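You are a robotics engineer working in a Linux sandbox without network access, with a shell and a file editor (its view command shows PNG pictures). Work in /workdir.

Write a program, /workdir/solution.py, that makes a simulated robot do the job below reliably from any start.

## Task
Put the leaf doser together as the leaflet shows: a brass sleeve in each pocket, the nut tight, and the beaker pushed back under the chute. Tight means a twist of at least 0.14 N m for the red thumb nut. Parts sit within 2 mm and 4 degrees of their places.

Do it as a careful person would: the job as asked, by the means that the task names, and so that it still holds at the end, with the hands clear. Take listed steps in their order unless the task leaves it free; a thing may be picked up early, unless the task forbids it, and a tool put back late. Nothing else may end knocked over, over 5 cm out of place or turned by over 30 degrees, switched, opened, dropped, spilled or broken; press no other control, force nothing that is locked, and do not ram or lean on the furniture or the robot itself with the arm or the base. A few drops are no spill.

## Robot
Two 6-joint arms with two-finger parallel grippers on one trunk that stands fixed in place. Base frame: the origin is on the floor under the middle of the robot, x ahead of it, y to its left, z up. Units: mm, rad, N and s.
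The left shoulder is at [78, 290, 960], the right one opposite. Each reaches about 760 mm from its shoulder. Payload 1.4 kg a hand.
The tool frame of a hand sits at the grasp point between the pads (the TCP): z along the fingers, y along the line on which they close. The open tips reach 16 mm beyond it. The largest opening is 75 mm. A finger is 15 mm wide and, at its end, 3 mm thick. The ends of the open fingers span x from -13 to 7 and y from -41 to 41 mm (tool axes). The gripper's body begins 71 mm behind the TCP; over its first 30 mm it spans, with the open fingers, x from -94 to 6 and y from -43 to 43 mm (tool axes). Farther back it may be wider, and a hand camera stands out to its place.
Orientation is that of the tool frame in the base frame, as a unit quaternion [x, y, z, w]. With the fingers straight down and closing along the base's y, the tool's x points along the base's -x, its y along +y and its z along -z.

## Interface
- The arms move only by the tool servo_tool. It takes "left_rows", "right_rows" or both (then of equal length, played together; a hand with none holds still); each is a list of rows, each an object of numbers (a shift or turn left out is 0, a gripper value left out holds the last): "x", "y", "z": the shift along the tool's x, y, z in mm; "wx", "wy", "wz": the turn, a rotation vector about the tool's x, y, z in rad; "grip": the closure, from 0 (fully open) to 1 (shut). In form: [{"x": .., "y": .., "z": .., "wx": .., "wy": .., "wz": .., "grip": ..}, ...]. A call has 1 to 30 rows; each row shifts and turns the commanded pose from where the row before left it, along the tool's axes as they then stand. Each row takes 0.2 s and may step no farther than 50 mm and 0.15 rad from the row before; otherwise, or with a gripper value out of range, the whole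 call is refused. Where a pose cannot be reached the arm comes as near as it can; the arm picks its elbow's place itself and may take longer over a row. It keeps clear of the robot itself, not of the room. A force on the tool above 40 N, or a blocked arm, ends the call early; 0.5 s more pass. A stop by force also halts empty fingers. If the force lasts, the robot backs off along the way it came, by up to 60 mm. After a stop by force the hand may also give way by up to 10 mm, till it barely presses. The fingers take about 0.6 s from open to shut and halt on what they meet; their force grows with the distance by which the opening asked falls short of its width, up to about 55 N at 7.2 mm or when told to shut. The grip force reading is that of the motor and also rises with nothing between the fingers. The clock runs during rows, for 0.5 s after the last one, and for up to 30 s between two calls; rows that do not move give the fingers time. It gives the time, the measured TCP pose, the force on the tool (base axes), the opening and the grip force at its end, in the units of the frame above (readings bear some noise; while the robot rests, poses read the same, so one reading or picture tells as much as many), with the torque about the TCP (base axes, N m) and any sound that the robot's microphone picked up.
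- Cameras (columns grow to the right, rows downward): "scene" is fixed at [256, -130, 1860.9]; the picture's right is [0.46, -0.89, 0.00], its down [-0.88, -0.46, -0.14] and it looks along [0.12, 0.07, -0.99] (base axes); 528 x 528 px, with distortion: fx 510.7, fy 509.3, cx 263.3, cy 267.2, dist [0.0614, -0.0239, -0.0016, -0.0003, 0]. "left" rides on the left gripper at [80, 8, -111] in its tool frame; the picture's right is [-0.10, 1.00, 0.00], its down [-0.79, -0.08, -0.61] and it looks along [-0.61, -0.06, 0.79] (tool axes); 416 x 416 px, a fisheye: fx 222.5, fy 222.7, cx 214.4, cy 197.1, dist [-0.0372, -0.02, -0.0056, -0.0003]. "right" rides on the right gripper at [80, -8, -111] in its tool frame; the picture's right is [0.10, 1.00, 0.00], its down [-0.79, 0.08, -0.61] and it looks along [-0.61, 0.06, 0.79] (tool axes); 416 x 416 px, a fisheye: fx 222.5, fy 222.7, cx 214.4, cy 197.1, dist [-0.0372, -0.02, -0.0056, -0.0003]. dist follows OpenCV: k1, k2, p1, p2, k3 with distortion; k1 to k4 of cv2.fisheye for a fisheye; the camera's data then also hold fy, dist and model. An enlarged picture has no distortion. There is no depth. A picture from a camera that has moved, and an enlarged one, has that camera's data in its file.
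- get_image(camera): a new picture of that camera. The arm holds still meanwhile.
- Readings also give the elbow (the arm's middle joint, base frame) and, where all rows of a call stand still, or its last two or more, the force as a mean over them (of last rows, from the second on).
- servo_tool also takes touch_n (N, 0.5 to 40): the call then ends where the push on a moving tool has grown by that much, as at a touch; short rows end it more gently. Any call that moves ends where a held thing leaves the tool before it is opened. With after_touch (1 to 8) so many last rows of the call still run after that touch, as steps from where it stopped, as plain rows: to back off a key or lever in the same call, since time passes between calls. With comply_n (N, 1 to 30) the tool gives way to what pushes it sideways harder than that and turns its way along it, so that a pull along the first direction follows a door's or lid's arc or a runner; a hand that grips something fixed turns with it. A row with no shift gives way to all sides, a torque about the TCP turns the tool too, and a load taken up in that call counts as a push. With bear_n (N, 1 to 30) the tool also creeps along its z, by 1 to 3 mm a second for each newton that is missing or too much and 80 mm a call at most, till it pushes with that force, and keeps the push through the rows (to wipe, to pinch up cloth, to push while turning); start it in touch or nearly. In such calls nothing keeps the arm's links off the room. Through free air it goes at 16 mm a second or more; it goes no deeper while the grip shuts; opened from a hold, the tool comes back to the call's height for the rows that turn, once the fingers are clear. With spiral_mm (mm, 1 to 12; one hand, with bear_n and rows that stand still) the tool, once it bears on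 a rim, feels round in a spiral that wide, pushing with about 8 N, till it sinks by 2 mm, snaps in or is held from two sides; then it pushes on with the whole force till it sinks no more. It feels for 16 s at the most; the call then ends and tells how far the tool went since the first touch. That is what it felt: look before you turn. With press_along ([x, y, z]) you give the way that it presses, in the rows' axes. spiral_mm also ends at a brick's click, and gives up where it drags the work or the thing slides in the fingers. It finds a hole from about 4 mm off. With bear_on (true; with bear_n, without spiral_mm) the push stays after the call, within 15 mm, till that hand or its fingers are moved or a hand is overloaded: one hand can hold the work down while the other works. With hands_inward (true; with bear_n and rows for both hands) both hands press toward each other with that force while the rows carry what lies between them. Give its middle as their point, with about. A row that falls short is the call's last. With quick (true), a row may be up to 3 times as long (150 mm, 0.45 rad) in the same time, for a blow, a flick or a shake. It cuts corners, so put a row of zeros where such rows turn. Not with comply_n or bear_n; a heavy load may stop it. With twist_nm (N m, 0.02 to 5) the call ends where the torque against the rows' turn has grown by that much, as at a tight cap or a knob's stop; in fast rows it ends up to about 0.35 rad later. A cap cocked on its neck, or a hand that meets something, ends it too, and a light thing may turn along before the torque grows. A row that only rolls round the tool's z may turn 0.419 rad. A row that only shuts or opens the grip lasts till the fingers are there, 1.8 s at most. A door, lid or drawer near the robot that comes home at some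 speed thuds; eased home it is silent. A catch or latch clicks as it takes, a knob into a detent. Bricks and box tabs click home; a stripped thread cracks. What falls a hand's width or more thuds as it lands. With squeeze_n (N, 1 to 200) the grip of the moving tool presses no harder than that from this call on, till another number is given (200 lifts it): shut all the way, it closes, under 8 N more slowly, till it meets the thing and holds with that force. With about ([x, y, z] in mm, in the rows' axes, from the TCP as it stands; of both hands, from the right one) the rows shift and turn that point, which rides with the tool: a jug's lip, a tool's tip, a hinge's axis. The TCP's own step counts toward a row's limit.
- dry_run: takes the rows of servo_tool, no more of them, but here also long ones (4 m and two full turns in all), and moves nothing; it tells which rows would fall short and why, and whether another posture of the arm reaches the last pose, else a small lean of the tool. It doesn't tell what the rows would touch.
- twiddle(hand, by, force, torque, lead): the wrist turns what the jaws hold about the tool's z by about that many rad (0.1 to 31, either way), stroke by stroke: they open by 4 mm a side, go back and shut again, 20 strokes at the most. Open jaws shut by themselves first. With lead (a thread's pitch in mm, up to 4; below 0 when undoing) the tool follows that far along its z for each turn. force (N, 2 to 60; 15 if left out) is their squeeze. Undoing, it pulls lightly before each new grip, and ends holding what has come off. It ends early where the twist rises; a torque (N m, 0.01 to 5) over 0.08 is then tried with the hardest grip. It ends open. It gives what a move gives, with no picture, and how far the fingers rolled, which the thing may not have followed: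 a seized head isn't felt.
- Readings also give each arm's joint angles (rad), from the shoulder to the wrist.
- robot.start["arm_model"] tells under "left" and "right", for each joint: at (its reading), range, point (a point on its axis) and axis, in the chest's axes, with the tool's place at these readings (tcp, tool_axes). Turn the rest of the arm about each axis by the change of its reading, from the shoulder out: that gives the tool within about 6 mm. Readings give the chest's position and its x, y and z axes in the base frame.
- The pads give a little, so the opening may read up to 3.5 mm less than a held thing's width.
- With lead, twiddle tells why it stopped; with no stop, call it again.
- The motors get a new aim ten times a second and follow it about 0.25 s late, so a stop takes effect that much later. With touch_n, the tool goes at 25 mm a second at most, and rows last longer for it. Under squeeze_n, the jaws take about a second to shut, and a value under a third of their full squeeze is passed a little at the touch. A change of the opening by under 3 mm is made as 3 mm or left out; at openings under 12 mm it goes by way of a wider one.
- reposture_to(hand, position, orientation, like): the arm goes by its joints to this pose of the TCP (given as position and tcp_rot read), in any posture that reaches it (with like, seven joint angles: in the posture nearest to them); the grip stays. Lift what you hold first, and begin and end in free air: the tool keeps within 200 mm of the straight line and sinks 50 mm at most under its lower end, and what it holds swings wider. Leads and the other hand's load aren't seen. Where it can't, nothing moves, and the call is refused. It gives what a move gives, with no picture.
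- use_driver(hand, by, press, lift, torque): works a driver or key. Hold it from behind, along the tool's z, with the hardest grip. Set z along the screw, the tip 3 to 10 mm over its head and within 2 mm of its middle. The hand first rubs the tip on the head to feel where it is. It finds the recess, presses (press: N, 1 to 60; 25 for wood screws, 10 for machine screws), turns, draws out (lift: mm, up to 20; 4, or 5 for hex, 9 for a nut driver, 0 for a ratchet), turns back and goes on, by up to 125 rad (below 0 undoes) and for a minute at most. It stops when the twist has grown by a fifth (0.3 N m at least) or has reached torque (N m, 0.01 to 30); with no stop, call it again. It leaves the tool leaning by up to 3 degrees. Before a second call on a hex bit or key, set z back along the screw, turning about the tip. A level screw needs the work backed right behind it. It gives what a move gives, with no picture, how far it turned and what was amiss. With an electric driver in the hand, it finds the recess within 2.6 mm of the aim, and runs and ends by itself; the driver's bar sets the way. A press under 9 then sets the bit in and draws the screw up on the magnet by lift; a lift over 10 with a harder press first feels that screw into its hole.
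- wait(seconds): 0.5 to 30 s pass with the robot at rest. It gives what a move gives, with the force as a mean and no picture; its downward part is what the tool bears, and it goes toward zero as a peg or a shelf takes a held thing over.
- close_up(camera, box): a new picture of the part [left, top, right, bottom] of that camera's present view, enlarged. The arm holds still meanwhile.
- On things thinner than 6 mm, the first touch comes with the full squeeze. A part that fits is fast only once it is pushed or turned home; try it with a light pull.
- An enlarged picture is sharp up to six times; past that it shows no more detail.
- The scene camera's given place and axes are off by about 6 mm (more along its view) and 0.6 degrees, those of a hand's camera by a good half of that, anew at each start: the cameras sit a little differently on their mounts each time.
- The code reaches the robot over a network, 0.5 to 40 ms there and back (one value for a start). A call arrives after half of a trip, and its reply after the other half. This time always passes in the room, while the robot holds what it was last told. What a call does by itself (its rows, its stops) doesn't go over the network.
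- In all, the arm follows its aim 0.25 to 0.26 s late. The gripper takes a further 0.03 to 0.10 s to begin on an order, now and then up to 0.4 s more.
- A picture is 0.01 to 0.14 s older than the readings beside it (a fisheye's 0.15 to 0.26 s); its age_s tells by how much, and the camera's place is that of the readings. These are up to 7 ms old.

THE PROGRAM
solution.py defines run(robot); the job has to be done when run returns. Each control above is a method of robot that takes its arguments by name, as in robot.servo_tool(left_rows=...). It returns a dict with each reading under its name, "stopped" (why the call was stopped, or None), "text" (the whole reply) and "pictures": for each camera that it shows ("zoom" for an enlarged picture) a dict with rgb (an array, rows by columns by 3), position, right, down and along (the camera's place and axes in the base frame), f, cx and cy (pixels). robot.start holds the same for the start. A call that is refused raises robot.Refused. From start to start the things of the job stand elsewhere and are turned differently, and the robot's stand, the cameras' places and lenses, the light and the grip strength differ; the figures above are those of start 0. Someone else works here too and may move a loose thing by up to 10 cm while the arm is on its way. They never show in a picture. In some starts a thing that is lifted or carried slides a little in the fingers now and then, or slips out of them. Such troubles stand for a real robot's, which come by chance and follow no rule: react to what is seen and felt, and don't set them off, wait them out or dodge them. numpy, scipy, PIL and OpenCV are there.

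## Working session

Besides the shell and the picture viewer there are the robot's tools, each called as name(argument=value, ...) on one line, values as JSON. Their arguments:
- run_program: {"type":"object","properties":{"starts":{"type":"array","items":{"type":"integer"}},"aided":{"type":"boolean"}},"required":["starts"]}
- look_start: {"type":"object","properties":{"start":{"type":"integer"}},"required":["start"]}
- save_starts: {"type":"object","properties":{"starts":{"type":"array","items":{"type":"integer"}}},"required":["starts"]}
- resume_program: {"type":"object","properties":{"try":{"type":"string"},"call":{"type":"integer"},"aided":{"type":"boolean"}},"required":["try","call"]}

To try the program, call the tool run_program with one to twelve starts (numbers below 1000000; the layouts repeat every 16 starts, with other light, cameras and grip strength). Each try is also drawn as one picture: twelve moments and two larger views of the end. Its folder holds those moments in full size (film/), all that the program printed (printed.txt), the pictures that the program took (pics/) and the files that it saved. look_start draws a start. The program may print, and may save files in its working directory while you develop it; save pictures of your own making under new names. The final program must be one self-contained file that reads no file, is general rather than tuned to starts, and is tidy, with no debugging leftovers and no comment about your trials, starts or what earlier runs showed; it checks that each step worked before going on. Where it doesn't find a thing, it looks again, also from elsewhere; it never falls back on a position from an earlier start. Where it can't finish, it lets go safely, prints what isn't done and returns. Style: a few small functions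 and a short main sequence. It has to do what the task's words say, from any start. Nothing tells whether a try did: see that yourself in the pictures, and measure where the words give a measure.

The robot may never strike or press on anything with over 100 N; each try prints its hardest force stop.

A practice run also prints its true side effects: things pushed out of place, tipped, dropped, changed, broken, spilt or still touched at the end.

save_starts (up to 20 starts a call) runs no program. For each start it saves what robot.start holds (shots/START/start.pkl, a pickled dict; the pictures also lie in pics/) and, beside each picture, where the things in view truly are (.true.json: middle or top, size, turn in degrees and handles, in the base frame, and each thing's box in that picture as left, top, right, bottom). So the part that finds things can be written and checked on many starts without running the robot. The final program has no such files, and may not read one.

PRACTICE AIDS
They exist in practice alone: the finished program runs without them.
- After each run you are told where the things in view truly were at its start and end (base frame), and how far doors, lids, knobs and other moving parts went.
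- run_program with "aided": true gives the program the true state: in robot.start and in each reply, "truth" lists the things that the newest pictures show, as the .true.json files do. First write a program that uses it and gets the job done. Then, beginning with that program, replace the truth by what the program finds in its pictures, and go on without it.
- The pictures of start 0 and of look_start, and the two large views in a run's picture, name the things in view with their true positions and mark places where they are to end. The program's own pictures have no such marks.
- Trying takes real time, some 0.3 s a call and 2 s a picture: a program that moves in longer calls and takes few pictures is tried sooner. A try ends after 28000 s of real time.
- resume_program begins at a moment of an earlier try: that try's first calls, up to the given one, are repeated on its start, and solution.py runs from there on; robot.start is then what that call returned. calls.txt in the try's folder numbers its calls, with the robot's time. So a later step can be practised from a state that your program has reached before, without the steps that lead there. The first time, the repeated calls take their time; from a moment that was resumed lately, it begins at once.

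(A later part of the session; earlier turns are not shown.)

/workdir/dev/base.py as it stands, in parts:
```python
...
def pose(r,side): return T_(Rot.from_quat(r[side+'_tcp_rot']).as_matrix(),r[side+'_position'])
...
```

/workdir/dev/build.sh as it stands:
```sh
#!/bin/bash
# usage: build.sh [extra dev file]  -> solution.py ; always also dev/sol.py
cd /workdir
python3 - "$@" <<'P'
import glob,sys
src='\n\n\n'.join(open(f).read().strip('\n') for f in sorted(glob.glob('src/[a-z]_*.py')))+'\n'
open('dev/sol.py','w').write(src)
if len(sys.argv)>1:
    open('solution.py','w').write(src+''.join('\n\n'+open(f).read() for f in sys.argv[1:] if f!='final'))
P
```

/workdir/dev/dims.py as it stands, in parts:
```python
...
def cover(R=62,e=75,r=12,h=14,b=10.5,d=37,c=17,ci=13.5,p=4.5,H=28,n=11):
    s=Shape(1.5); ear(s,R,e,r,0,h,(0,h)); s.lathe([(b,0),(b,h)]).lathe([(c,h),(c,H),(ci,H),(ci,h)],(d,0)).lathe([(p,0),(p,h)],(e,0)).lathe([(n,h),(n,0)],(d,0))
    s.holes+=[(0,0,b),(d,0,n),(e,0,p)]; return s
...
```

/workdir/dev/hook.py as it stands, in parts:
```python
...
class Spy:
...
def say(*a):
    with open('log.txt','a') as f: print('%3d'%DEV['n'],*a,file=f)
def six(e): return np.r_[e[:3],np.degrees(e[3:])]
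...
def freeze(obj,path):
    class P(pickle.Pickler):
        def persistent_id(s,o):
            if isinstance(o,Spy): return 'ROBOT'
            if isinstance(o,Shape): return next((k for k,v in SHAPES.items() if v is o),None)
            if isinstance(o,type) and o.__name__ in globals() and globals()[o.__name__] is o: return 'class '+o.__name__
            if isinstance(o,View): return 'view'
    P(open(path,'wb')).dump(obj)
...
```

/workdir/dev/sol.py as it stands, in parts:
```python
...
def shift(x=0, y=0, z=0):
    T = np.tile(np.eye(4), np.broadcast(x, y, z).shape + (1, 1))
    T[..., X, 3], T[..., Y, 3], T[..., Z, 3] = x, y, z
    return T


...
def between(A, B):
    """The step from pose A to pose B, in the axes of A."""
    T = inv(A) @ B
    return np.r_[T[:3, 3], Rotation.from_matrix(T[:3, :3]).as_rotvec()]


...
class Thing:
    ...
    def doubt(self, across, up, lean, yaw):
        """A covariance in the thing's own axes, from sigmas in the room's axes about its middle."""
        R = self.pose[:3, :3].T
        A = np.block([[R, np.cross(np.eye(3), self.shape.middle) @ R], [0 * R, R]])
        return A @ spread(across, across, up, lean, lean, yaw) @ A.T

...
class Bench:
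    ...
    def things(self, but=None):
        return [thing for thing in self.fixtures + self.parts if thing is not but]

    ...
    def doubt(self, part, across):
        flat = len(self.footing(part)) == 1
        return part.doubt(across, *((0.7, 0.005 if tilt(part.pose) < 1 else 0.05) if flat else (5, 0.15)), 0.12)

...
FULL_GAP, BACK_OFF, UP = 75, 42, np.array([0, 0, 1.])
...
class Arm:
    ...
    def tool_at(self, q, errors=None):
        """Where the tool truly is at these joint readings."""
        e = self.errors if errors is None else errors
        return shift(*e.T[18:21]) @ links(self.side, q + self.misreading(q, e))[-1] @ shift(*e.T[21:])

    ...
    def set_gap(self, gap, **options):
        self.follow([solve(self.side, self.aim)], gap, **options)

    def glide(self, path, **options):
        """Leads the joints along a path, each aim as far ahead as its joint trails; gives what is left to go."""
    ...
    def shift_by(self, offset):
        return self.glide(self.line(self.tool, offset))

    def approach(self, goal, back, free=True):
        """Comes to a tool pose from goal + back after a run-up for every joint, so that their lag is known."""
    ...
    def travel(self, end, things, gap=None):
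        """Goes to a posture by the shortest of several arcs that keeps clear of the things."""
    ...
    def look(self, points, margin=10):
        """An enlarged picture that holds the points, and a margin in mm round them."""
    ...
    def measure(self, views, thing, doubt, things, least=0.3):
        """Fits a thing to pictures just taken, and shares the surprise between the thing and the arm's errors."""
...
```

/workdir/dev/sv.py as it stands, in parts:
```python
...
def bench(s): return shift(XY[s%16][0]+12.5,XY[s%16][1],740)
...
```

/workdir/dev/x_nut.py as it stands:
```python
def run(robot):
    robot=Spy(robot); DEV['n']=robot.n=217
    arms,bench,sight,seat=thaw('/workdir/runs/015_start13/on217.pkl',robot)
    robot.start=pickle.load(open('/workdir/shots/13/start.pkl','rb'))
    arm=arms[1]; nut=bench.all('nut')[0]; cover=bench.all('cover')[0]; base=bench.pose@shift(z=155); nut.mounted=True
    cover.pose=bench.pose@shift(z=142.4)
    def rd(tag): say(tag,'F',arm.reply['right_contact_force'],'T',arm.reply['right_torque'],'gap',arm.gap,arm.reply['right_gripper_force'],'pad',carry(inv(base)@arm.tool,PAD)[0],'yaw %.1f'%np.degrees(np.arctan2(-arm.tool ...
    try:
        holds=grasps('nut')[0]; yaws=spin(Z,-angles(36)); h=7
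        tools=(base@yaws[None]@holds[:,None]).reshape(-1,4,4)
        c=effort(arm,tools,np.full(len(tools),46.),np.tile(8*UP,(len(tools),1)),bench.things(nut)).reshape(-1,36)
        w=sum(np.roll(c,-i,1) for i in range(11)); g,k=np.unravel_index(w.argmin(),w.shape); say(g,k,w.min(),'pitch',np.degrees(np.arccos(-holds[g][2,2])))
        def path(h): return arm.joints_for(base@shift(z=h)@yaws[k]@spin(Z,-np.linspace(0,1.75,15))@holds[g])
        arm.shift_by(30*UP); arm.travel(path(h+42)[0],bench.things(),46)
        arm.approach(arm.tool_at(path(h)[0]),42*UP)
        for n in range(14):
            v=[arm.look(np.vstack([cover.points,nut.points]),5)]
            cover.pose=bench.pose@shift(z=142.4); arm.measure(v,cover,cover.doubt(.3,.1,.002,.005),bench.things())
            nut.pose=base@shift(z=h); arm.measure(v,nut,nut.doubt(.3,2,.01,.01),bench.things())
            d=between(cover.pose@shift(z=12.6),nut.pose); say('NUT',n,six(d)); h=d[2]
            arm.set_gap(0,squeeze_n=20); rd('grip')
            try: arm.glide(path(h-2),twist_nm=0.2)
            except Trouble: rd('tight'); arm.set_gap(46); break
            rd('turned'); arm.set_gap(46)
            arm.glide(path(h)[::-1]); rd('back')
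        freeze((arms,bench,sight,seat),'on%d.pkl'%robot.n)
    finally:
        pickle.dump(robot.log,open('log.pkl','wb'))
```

```bash
cd /workdir; cat runs/017_start13/log.txt | grep -v 'fit r nut' | cut -c1-200
```

```text
217 18 28 1.6087048989573223 pitch 50.00000000000001
220   app [-0.5  2.5  9.6] q [  4.6 -15.8  -3.7  -0.1  -1.4   7.7] F [0.2, -0.2, 1.1]
221   fit r cover 0.56 [ 0.4 -0.1 -0.5 -0.1 -0.1 -0.1] sd [2.1 1.9 2.1 0.4 0.6 0.5] -> [0.4 0.5 0.4 0.3 0.3 0.4]
221 NUT 0 [-0.  -0.   6.9  0.  -0.   0. ]
222 grip F [-2.5, -1.1, -0.4] T [-0.03, -0.08, -0.02] gap 29.2 17.4 pad [-0.2  2.3 44.9] yaw 79.9 []
223 turned F [-2.2, -4.2, 2.5] T [0.07, 0.05, 0.02] gap 28.9 16.4 pad [ 2.  -1.5 45.7] yaw -20.1 []
225 back F [-3.0, -0.2, -0.4] T [0.0, -0.04, -0.01] gap 45.9 0.1 pad [-1.2  0.6 33.2] yaw 80.0 []
226   fit r cover 0.55 [ 2.3 -2.8  0.3 -0.1 -0.1 -0.5] sd [1.9 1.9 1.7 0.5 0.6 0.6] -> [0.2 0.4 0.2 0.2 0.2 0.3]
226 NUT 1 [-0.   0.1  6.8  0.1  0.   0. ]
227 grip F [-3.7, 0.1, 0.7] T [-0.02, -0.15, -0.07] gap 29.6 16.3 pad [ 0.1  2.1 33. ] yaw 80.5 []
228 turned F [-2.7, -4.4, 0.5] T [0.02, -0.03, 0.06] gap 29.6 17.4 pad [ 0.   1.7 32.1] yaw -20.0 []
230 back F [-3.9, -0.8, -0.3] T [-0.02, -0.05, -0.02] gap 45.5 0.0 pad [-1.5  0.5 33. ] yaw 79.9 []
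231   fit r cover 0.56 [-0.2 -0.  -0.3  0.1  0.1 -0. ] sd [1.9 1.9 1.7 0.5 0.6 0.6] -> [0.2 0.4 0.2 0.2 0.2 0.4]
231 NUT 2 [0.  0.  6.4 0.1 0.  0. ]
232 grip F [-2.2, -0.6, 0.4] T [0.03, -0.21, -0.08] gap 30.0 16.5 pad [-0.   1.3 32.7] yaw 80.2 []
233 turned F [-2.9, -2.5, -0.9] T [-0.02, -0.05, 0.04] gap 30.0 16.6 pad [-0.7  1.3 33.4] yaw -19.8 []
235 back F [-4.7, -0.6, -0.8] T [-0.01, -0.05, -0.02] gap 45.9 0.0 pad [-1.6  0.3 33. ] yaw 79.9 []
236   fit r cover 0.56 [ 0.1  0.3  0.5  0.1 -0.   0. ] sd [1.9 1.9 1.7 0.5 0.6 0.6] -> [0.2 0.4 0.2 0.2 0.2 0.4]
236 NUT 3 [ 0.   0.   5.9  0.1 -0.   0. ]
237 grip F [-2.3, -1.7, -0.1] T [0.04, -0.05, 0.01] gap 29.2 16.6 pad [-0.9  0.5 32.9] yaw 80.1 []
238 turned F [-3.2, -3.3, 0.7] T [0.03, -0.06, 0.09] gap 29.2 16.4 pad [-2.   1.1 33.3] yaw -19.7 []
240 back F [-2.5, -1.0, -1.3] T [-0.01, 0.0, -0.03] gap 46.2 0.1 pad [-2.5  0.4 31.5] yaw 79.7 []
241   fit r cover 0.56 [-0.8  0.  -0.9 -0.1  0.2  0. ] sd [1.9 1.9 1.7 0.5 0.6 0.6] -> [0.2 0.4 0.2 0.2 0.2 0.4]
241 NUT 4 [ 0.   0.   5.6  0.1  0.  -0. ]
242 grip F [-3.0, -0.2, -0.3] T [-0.04, 0.04, -0.04] gap 29.6 16.0 pad [ 0.1 -0.1 33.3] yaw 80.2 []
243 turned F [-2.5, -3.2, -0.5] T [-0.06, 0.04, 0.02] gap 29.6 16.9 pad [-1.2  1.3 34.4] yaw -19.6 []
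245 back F [-2.2, -0.1, -0.1] T [-0.02, 0.01, -0.01] gap 45.5 0.1 pad [-0.5  0.4 31.9] yaw 79.9 []
246   fit r cover 0.55 [ 0.4 -0.5  0.1 -0.  -0.1 -0. ] sd [1.9 1.9 1.7 0.5 0.6 0.6] -> [0.3 0.4 0.2 0.2 0.2 0.4]
246 NUT 5 [-0.   0.   5.3  0.1  0.  -0. ]
247 grip F [-0.8, -0.2, 1.4] T [-0.06, 0.03, -0.04] gap 30.0 17.0 pad [-0.5  1.2 31.5] yaw 80.2 []
248 turned F [-1.8, -2.1, 0.7] T [-0.05, 0.09, 0.02] gap 30.0 17.0 pad [-1.4  1.8 32.7] yaw -19.5 []
250 back F [-3.4, -0.8, 0.2] T [-0.03, 0.0, 0.01] gap 45.9 0.1 pad [-1.8 -0.  31.2] yaw 79.9 []
251   fit r cover 0.56 [ 0.4  0.  -0.   0.  -0.1 -0. ] sd [1.9 1.9 1.7 0.5 0.6 0.6] -> [0.2 0.4 0.2 0.2 0.2 0.4]
251 NUT 6 [ 0.   0.   4.9  0.2 -0.1  0. ]
252 grip F [-0.4, -0.4, 0.5] T [-0.04, 0.01, 0.0] gap 29.2 17.4 pad [-0.8  0.7 31.6] yaw 80.2 []
253 turned F [-2.8, -3.4, 0.3] T [0.0, 0.0, 0.04] gap 29.2 16.2 pad [-1.3  0.9 31.8] yaw -19.6 []
255 back F [-3.8, -0.4, -1.5] T [0.0, -0.03, -0.01] gap 46.2 0.0 pad [-1.5 -0.1 31.3] yaw 79.9 []
256   fit r cover 0.55 [ 0.   0.5  0.6  0.1 -0.  -0. ] sd [1.9 1.9 1.7 0.5 0.6 0.6] -> [0.2 0.4 0.2 0.2 0.2 0.4]
256 NUT 7 [ 0.  -0.   4.6  0.1 -0.   0. ]
257 grip F [-2.3, -1.4, 0.1] T [-0.01, -0.05, -0.04] gap 29.6 16.2 pad [-0.8 -0.9 31.2] yaw 80.0 []
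258 turned F [-3.1, -2.8, 0.8] T [-0.1, 0.05, 0.04] gap 29.6 16.7 pad [-2.6  0.7 31.6] yaw -19.4 []
260 back F [-4.1, -1.2, -0.3] T [0.01, -0.05, -0.04] gap 45.5 0.0 pad [-2.1 -0.  30.3] yaw 79.9 []
261   fit r cover 0.54 [-0.3  0.  -0.3 -0.   0.1 -0. ] sd [1.9 1.9 1.7 0.5 0.6 0.6] -> [0.3 0.4 0.2 0.2 0.2 0.4]
261 NUT 8 [ 0.   0.   4.2  0.1 -0.   0. ]
262 grip F [-3.2, -0.2, -0.6] T [-0.02, -0.06, 0.02] gap 30.0 16.3 pad [-0.3  0.1 30.7] yaw 80.1 []
263 turned F [-3.4, -2.0, -0.1] T [-0.07, 0.0, 0.07] gap 30.0 16.2 pad [-1.7  1.3 31.7] yaw -19.8 []
265 back F [-3.4, -0.1, 0.3] T [-0.02, -0.02, 0.01] gap 45.9 0.0 pad [-2.2  0.3 29.2] yaw 79.9 []
266   fit r cover 0.56 [ 0.2  0.1  0.3 -0.  -0.1  0. ] sd [1.9 1.9 1.7 0.5 0.6 0.6] -> [0.2 0.4 0.2 0.2 0.2 0.4]
266 NUT 9 [0.  0.  3.9 0.1 0.  0. ]
267 grip F [-0.2, 0.1, 1.1] T [-0.06, -0.06, 0.01] gap 29.6 16.4 pad [-0.8  0.1 29.7] yaw 80.0 []
268 turned F [-2.1, -2.6, -0.2] T [-0.04, 0.08, 0.1] gap 29.2 16.3 pad [-1.6  1.2 29.5] yaw -19.6 []
270 back F [-4.1, -0.3, -0.4] T [0.0, 0.01, -0.01] gap 46.2 0.1 pad [-2.1  0.4 29.8] yaw 80.2 []
271   fit r cover 0.55 [-0.2  0.  -0.2 -0.   0.1 -0. ] sd [1.9 1.9 1.7 0.5 0.6 0.6] -> [0.2 0.4 0.2 0.2 0.2 0.4]
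271 NUT 10 [ 0.   0.   3.5  0.1 -0.   0. ]
272 grip F [-0.6, -0.1, -0.1] T [-0.02, 0.02, 0.02] gap 29.6 15.9 pad [-0.7  0.1 29.7] yaw 80.0 []
273 turned F [-3.0, -2.0, -0.3] T [-0.13, 0.0, -0.03] gap 29.2 17.0 pad [-1.8  0.6 30.4] yaw -19.6 []
275 back F [0.4, 0.2, 0.0] T [-0.01, 0.04, 0.0] gap 46.2 0.0 pad [-0.6  1.5 30.5] yaw 80.0 []
276   fit r cover 0.54 [-0.4  0.2 -0.1 -0.  -0.   0. ] sd [1.9 1.9 1.7 0.5 0.6 0.6] -> [0.3 0.4 0.2 0.2 0.2 0.4]
276 NUT 11 [ 0.   0.   3.2  0.1 -0.   0. ]
277 grip F [-2.7, -0.6, -0.4] T [-0.09, 0.16, -0.03] gap 30.0 17.7 pad [ 0.5  0.3 30.5] yaw 79.9 []
278 turned F [-1.6, -2.5, 0.0] T [-0.15, 0.08, 0.02] gap 30.0 17.3 pad [-0.3  0.7 31.4] yaw -19.5 []
280 back F [-3.8, -1.1, -0.3] T [-0.01, -0.02, -0.02] gap 45.9 0.1 pad [-1.8  0.6 29.6] yaw 79.8 []
281   fit r cover 0.55 [ 0.3 -0.1 -0.1 -0.  -0.  -0.1] sd [1.8 1.9 1.7 0.5 0.6 0.6] -> [0.3 0.4 0.2 0.2 0.2 0.4]
281 NUT 12 [ 0.  -0.   2.9  0.1 -0.   0. ]
282 grip F [-4.1, 0.0, 1.0] T [0.0, 0.09, -0.01] gap 29.6 16.7 pad [-0.5  0.2 30.3] yaw 80.1 []
283 turned F [-1.7, -2.8, 0.2] T [-0.02, -0.05, 0.1] gap 29.6 16.1 pad [-1.   1.  31.5] yaw -19.7 []
285 back F [-3.8, -1.7, -1.1] T [-0.04, -0.02, -0.03] gap 45.5 0.1 pad [-1.1  0.1 29.5] yaw 79.7 []
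286   fit r cover 0.55 [ 0.7 -0.6  0.7  0.  -0.1 -0.1] sd [1.9 1.9 1.7 0.5 0.6 0.6] -> [0.3 0.4 0.2 0.2 0.2 0.4]
286 NUT 13 [ 0.   0.1  2.6  0.1 -0.  -0. ]
287 grip F [-0.8, -0.4, 2.1] T [0.02, -0.22, -0.04] gap 29.2 16.4 pad [-0.9  0.1 27.7] yaw 80.0 []
288 turned F [-2.3, -1.2, -0.7] T [-0.13, 0.12, -0.02] gap 29.2 16.2 pad [-2.5  1.4 28.2] yaw -19.5 []
290 back F [-4.1, -1.4, 0.1] T [-0.01, 0.02, 0.0] gap 46.2 0.1 pad [-2.1  0.3 28.4] yaw 80.1 []
```

```bash
cd /workdir; python3 - <<'P'
s=open('dev/x_nut.py').read()
s=s.replace('=217','=290').replace('015_start13/on217','017_start13/on290').replace('h=7','h=2.3').replace('''        arm.shift_by(30*UP); arm.travel(path(h+42)[0],bench.things(),46)
        arm.approach(arm.tool_at(path(h)[0]),42*UP)
''','        tight=0\n').replace("except Trouble: rd('tight'); arm.set_gap(46); break","except Trouble: rd('tight'); tight+=1").replace("arm.glide(path(h)[::-1]); rd('back')","P=path(h); arm.glide(P[np.argmin(norm(P-arm.q,axis=1))::-1]); freeze((arms,bench,sight,seat),'on%d.pkl'%robot.n)\n            if tight==3: break").replace("rd('grip')","pass")
open('dev/x_nut.py','w').write(s)
P
dev/build.sh dev/hook.py dev/x_nut.py
```

```text
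(no output)
```

resume_program(try="017_start13", call=290)

```text
start 13: the program ran to its end; ended at 885 s after 70 calls; force stops 0; side effects: none; picture: runs/018_start13/film.png
truly, at the start (base frame, mm): copper chute middle [440.0, 125.0, 759.0], turned -90.0 degrees; dosing wheel middle [571.0, 169.0, 761.0], turned 72.0 degrees; brass dosing sleeve middle [443.0, 176.0, 755.0], turned 17.0 degrees; brass dosing sleeve middle [436.0, 401.0, 745.0], turned -5.0 degrees; brass dosing sleeve middle [421.0, 339.0, 755.0], turned -40.0 degrees; brass dosing sleeve middle [566.0, 372.0, 745.0], turned 24.0 degrees; brass dosing sleeve middle [507.0, 386.0, 745.0], turned -9.0 degrees; wheel cover middle [547.0, -182.0, 754.0], turned -98.0 degrees; steel hopper middle [597.0, -344.0, 797.0], turned 0.0 degrees; hopper lid middle [443.0, -310.0, 754.0], turned -90.0 degrees; catch beaker middle [421.0, -210.0, 761.0], turned -90.0 degrees; red thumb nut middle [402.0, -149.0, 756.0], turned 37.0 degrees
truly, at the end (base frame, mm): dosing wheel middle [518.0, -9.0, 873.0], turned 54.0 degrees; wheel cover middle [530.0, -9.0, 896.0], turned -91.0 degrees; steel hopper middle [597.0, -344.0, 797.0], turned 0.0 degrees; hopper lid middle [443.0, -310.0, 754.0], turned -90.0 degrees; red thumb nut middle [517.0, -10.0, 911.0], turned 15.0 degrees; doser stand middle [505.0, -10.0, 824.0], turned -90.0 degrees; doser board middle [515.0, -10.0, 745.0], turned -90.0 degrees; leaf doser leaflet middle [822.0, -77.0, 863.0], turned -89.0 degrees
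```

```bash
cd /workdir; cat runs/018_start13/log.txt | grep -v 'fit r' | cut -c1-300
```

```text
290 18 28 1.6001590519258893 pitch 50.00000000000001
291 NUT 0 [0.  0.  2.1 0.2 0.  0. ]
293 turned F [-3.0, -2.5, 0.7] T [-0.2, -0.03, 0.07] gap 30.0 16.4 pad [-2.   1.2 29.7] yaw -19.3 []
296 NUT 1 [ 0.   0.   1.8  0.1 -0.  -0. ]
298 turned F [-2.9, -2.3, -0.2] T [-0.11, 0.01, 0.09] gap 30.0 16.4 pad [-1.3  1.  30.2] yaw -19.7 []
301 NUT 2 [ 0.   0.   1.4  0.2 -0.   0. ]
303 turned F [-1.1, 0.0, 1.3] T [0.04, 0.1, 0.02] gap 29.2 16.5 pad [-1.1  0.4 30. ] yaw -19.9 []
306 NUT 3 [ 0.   0.   0.9  0.1 -0.   0. ]
308 turned F [-2.3, -1.8, -0.5] T [-0.14, 0.08, 0.01] gap 30.0 16.3 pad [-1.3  0.6 27. ] yaw -19.4 []
311 NUT 4 [ 0.   0.   0.7  0.2 -0.   0. ]
313 turned F [-3.4, -3.7, 1.2] T [0.05, -0.07, 0.09] gap 30.0 16.8 pad [-1.4  0.8 28.8] yaw -19.5 []
316 NUT 5 [ 0.   0.   0.4  0.1 -0.   0. ]
318 turned F [-2.9, -4.1, -0.4] T [0.02, 0.02, 0.08] gap 29.2 17.4 pad [-0.6  1.1 28.7] yaw -19.6 []
321 NUT 6 [ 0.  -0.   0.1  0.1  0.  -0. ]
323 turned F [-1.9, -3.3, 0.9] T [0.01, 0.01, 0.12] gap 29.2 17.2 pad [-0.6  0.7 27.1] yaw -19.7 []
326 NUT 7 [-0.  -0.  -0.2  0.2  0.  -0. ]
328 turned F [-0.5, -3.1, 0.2] T [-0.12, 0.07, 0.18] gap 29.6 19.4 pad [ 1.9 -0.5 29. ] yaw -19.3 []
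331 NUT 8 [-0.   0.1 -0.2  0.1 -0.1 -0. ]
333 turned F [-2.3, -3.1, 0.6] T [-0.04, 0.04, 0.18] gap 29.6 18.8 pad [ 0.5 -0.5 26.8] yaw -19.3 []
336 NUT 9 [-0.1  0.  -0.2  0.1 -0.  -0. ]
338 turned F [-0.4, -1.6, 0.3] T [-0.05, 0.05, 0.2] gap 29.6 18.6 pad [ 0.7  1.  28.8] yaw -19.2 []
341 NUT 10 [-0.1  0.  -0.3  0.2 -0.  -0. ]
343 turned F [-0.9, -3.6, 0.6] T [-0.09, 0.04, 0.21] gap 29.6 18.7 pad [ 2.8 -1.  28.4] yaw -19.3 []
346 NUT 11 [-0.1  0.1 -0.2  0.1 -0.  -0.1]
348 STOP stopped in row 13 (right hand): the torque grew by the amount asked; the commanded pose is now the measured one
348 tight F [-0.4, 1.2, 0.1] T [0.08, -0.04, -0.15] gap 29.2 17.4 pad [ 1.9  2.5 27.3] yaw 22.5 []
348 turned F [-0.4, 1.2, 0.1] T [0.08, -0.04, -0.15] gap 29.2 17.4 pad [ 1.9  2.5 27.3] yaw 22.5 []
351 NUT 12 [-0.1 -0.  -0.3  0.2 -0.  -0. ]
353 turned F [-1.8, -3.4, 0.3] T [-0.07, 0.05, 0.21] gap 29.6 19.1 pad [ 1.5 -0.5 27.8] yaw -19.1 []
356 NUT 13 [-0.1  0.1 -0.2  0.1 -0.  -0. ]
358 STOP stopped in row 11 (right hand): the torque grew by the amount asked; the commanded pose is now the measured one
358 tight F [0.2, 1.2, 0.2] T [0.01, 0.04, -0.15] gap 29.2 17.4 pad [ 2.3  2.9 25.4] yaw 33.5 []
358 turned F [0.2, 1.2, 0.2] T [0.01, 0.04, -0.15] gap 29.2 17.4 pad [ 2.3  2.9 25.4] yaw 33.5 []
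```

```bash
cd /workdir; python3 - <<'P'
s=open('dev/x_nut.py').read()
s=s.replace('=290','=330').replace('017_start13/on290','018_start13/on330').replace('h=2.3','h=0')
a=s.index('        for n in range(14)'); b=s.index('    finally')
s=s[:a]+'''        for sq in (30,200):
            arm.set_gap(0,squeeze_n=sq); rd('grip %d'%sq); P=path(-2)
            for i in range(1,9):
                arm.glide(P[i:i+1]); rd('t')
            arm.set_gap(46); rd('open'); arm.glide(P[8::-1])
            v=[arm.look(np.vstack([cover.points,nut.points]),5)]
            cover.pose=bench.pose@shift(z=142.4); arm.measure(v,cover,cover.doubt(.3,.1,.002,.005),bench.things())
            nut.pose=base@shift(z=h); arm.measure(v,nut,nut.doubt(.3,2,.01,.01),bench.things())
            d=between(cover.pose@shift(z=12.6),nut.pose); say('NUT',six(d))
        for i in range(1,9):
            arm.glide(P[i:i+1]); rd('free')
        say(arm.reply['text'])
'''+s[b:]
open('dev/x_nut2.py','w').write(s)
P
dev/build.sh dev/hook.py dev/x_nut2.py
```

```text
(no output)
```

resume_program(try="018_start13", call=330)

```text
start 13: the program ran to its end; ended at 842 s after 32 calls; force stops 0; side effects: none; picture: runs/019_start13/film.png
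truly, at the start (base frame, mm): copper chute middle [440.0, 125.0, 759.0], turned -90.0 degrees; dosing wheel middle [571.0, 169.0, 761.0], turned 72.0 degrees; brass dosing sleeve middle [443.0, 176.0, 755.0], turned 17.0 degrees; brass dosing sleeve middle [436.0, 401.0, 745.0], turned -5.0 degrees; brass dosing sleeve middle [421.0, 339.0, 755.0], turned -40.0 degrees; brass dosing sleeve middle [566.0, 372.0, 745.0], turned 24.0 degrees; brass dosing sleeve middle [507.0, 386.0, 745.0], turned -9.0 degrees; wheel cover middle [547.0, -182.0, 754.0], turned -98.0 degrees; steel hopper middle [597.0, -344.0, 797.0], turned 0.0 degrees; hopper lid middle [443.0, -310.0, 754.0], turned -90.0 degrees; catch beaker middle [421.0, -210.0, 761.0], turned -90.0 degrees; red thumb nut middle [402.0, -149.0, 756.0], turned 37.0 degrees
truly, at the end (base frame, mm): copper chute middle [477.0, -10.0, 832.0], turned -29.0 degrees; dosing wheel middle [517.0, -9.0, 873.0], turned 54.0 degrees; wheel cover middle [530.0, -9.0, 896.0], turned -91.0 degrees; steel hopper middle [597.0, -344.0, 797.0], turned 0.0 degrees; hopper lid middle [443.0, -310.0, 754.0], turned -90.0 degrees; catch beaker middle [421.0, -210.0, 761.0], turned -90.0 degrees; red thumb nut middle [517.0, -10.0, 911.0], turned 12.0 degrees; doser stand middle [505.0, -10.0, 824.0], turned -90.0 degrees; doser board middle [515.0, -10.0, 745.0], turned -90.0 degrees; leaf doser leaflet middle [822.0, -77.0, 863.0], turned -89.0 degrees
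```

```bash
cd /workdir; cat runs/019_start13/log.txt | grep -v 'fit r' | cut -c1-400
```

```text
330 18 28 1.6042507346831332 pitch 50.00000000000001
331 grip 30 F [1.0, 0.9, 0.3] T [-0.11, 0.12, -0.02] gap 29.2 29.6 pad [ 0.5  1.  25.3] yaw 80.0 []
332 t F [7.2, 2.0, 0.2] T [-0.02, 0.36, 0.51] gap 29.6 29.6 pad [-0.   4.1 25.8] yaw 74.5 []
333 t F [5.3, 2.2, -1.2] T [0.03, 0.08, 0.24] gap 29.6 29.8 pad [ 0.3  3.9 25.7] yaw 67.2 []
334 t F [4.9, 2.9, -1.2] T [0.02, -0.01, 0.21] gap 29.2 26.9 pad [ 2.1  3.8 25.9] yaw 59.8 []
335 t F [4.9, 1.6, -0.9] T [-0.04, 0.04, 0.31] gap 29.2 28.4 pad [ 2.7  5.3 25.9] yaw 53.4 []
336 t F [6.3, 2.0, -1.9] T [0.02, 0.16, 0.34] gap 29.6 29.5 pad [ 1.9  3.3 25.8] yaw 45.8 []
337 t F [3.5, 1.9, -0.2] T [0.0, -0.01, 0.29] gap 29.6 29.7 pad [ 1.3  2.  25.7] yaw 38.6 []
338 t F [4.2, 0.9, -1.7] T [-0.02, -0.09, 0.23] gap 29.2 28.0 pad [ 1.3  2.  26.1] yaw 31.1 []
339 t F [-0.1, -1.1, -0.1] T [-0.15, 0.0, 0.35] gap 28.9 26.7 pad [ 0.   1.3 25.8] yaw 25.1 []
340 open F [0.1, -1.0, 0.0] T [0.0, 0.0, 0.05] gap 45.9 0.0 pad [-0.8  1.3 26.1] yaw 23.0 []
342 NUT [-0.   0.1 -0.2  0.1 -0.1 -0. ]
343 grip 200 F [-4.5, -0.8, 0.4] T [-0.09, -0.28, -0.11] gap 29.2 58.7 pad [-0.7  1.7 23.3] yaw 80.1 []
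344 t F [7.8, 1.7, -0.7] T [0.03, 0.46, 0.68] gap 29.2 58.9 pad [-1.8  3.8 23. ] yaw 75.1 []
345 t F [6.0, 1.5, -1.3] T [0.01, 0.11, 0.37] gap 29.2 59.4 pad [-0.7  4.5 23.2] yaw 67.7 []
346 t F [5.4, 1.7, -0.4] T [-0.01, 0.29, 0.38] gap 28.9 57.6 pad [ 0.7  4.8 22.8] yaw 60.2 []
347 t F [6.8, 2.3, -2.7] T [0.14, 0.14, 0.68] gap 28.9 56.4 pad [ 1.4  5.8 23.3] yaw 54.6 []
348 t F [6.7, 2.3, -2.0] T [0.1, 0.18, 0.88] gap 29.2 58.4 pad [ 1.9  5.3 23.1] yaw 47.8 []
349 t F [5.1, 1.6, -2.3] T [0.0, -0.03, 0.46] gap 29.2 59.0 pad [ 0.5  3.9 23.4] yaw 39.6 []
350 t F [6.8, 3.1, -5.4] T [-0.09, 0.24, 0.41] gap 28.9 57.7 pad [ 0.7  3.9 23.6] yaw 32.1 []
351 t F [3.3, 0.4, -5.4] T [0.06, 0.08, 0.71] gap 28.9 56.8 pad [ 1.   3.2 24. ] yaw 26.0 []
352 open F [0.3, -0.2, -2.0] T [0.07, -0.05, 0.06] gap 45.9 0.0 pad [-0.8  0.5 24.6] yaw 23.2 []
354 NUT [-0.1 -0.  -0.3  0.1 -0.  -0. ]
355 free F [5.1, 0.9, 0.4] T [0.0, 0.06, 0.05] gap 45.9 0.0 pad [-2.  -2.9 25.2] yaw 72.5 []
356 free F [2.9, 1.1, -0.2] T [0.0, 0.01, 0.05] gap 45.9 0.2 pad [ 1.  -2.8 27.1] yaw 65.1 []
357 free F [2.7, 0.9, -0.4] T [0.01, 0.01, 0.07] gap 45.9 0.1 pad [ 1.8 -2.2 26.9] yaw 58.3 []
358 free F [3.9, 1.7, -0.9] T [0.02, 0.01, 0.04] gap 45.9 0.0 pad [ 0.8 -2.1 27.4] yaw 51.0 []
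359 free F [2.9, 1.0, -1.0] T [-0.03, 0.06, 0.02] gap 45.9 0.0 pad [ 0.8 -1.9 26.4] yaw 44.1 []
360 free F [3.9, 1.8, 0.3] T [0.01, 0.02, 0.06] gap 45.9 0.1 pad [ 1.  -1.9 26.7] yaw 36.6 []
361 free F [1.5, 1.3, -0.7] T [0.0, 0.03, 0.04] gap 45.9 0.1 pad [ 0.6 -1.  26.7] yaw 29.6 []
362 free F [-2.3, -1.4, 0.0] T [0.0, -0.05, 0.03] gap 45.9 0.1 pad [ 0.6 -1.9 25.2] yaw 22.5 []
362 time_s: 841.9
left_position: [14.2, 489.2, 1039.9]
left_tcp_rot: [0.773, -0.611, -0.135, -0.105]
left_contact_force: [0.4, 0.4, 0.8]
left_mean force: [0.16, -0.29, -0.03]
left_torque: [-0.02, 0.0, -0.03]
left_finger_gap: 44.0
left_gripper_force: 0.1
left_joint angles: [-1.806, -0.408, 0.0, 1.902, 1.304, 1.571, -0.003]
left_elbow: [80.0, 218.1, 1202.0]
right_position: [521.1, -22.1, 911.7]
right_tcp_rot: [-0.212, 0.896, 0.059, 0.385]
right_contact_force: [-2.3, -1.4, 0.0]
right_mean force: [-3.13, -2.69, -0.13]
right_torque: [0.0, -0.05, 0.03]
right_finger_gap: 45.9
right_gripper_force: 0.1
right_joint angles: [0.581, 0.55, 0.0, 1.559, 0.243, 1.712, 0.056]
right_elbow: [192.0, -212.9, 1185.0]
right joints allow a turn about the tool's z of: [1.92, -2.094]
chest position: [0.2, -0.2, 959.8]
chest axes: [[1.0, 0.0, 0.0], [0.0, 1.0, 0.0], [0.0, 0.0, 1.0]]
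```

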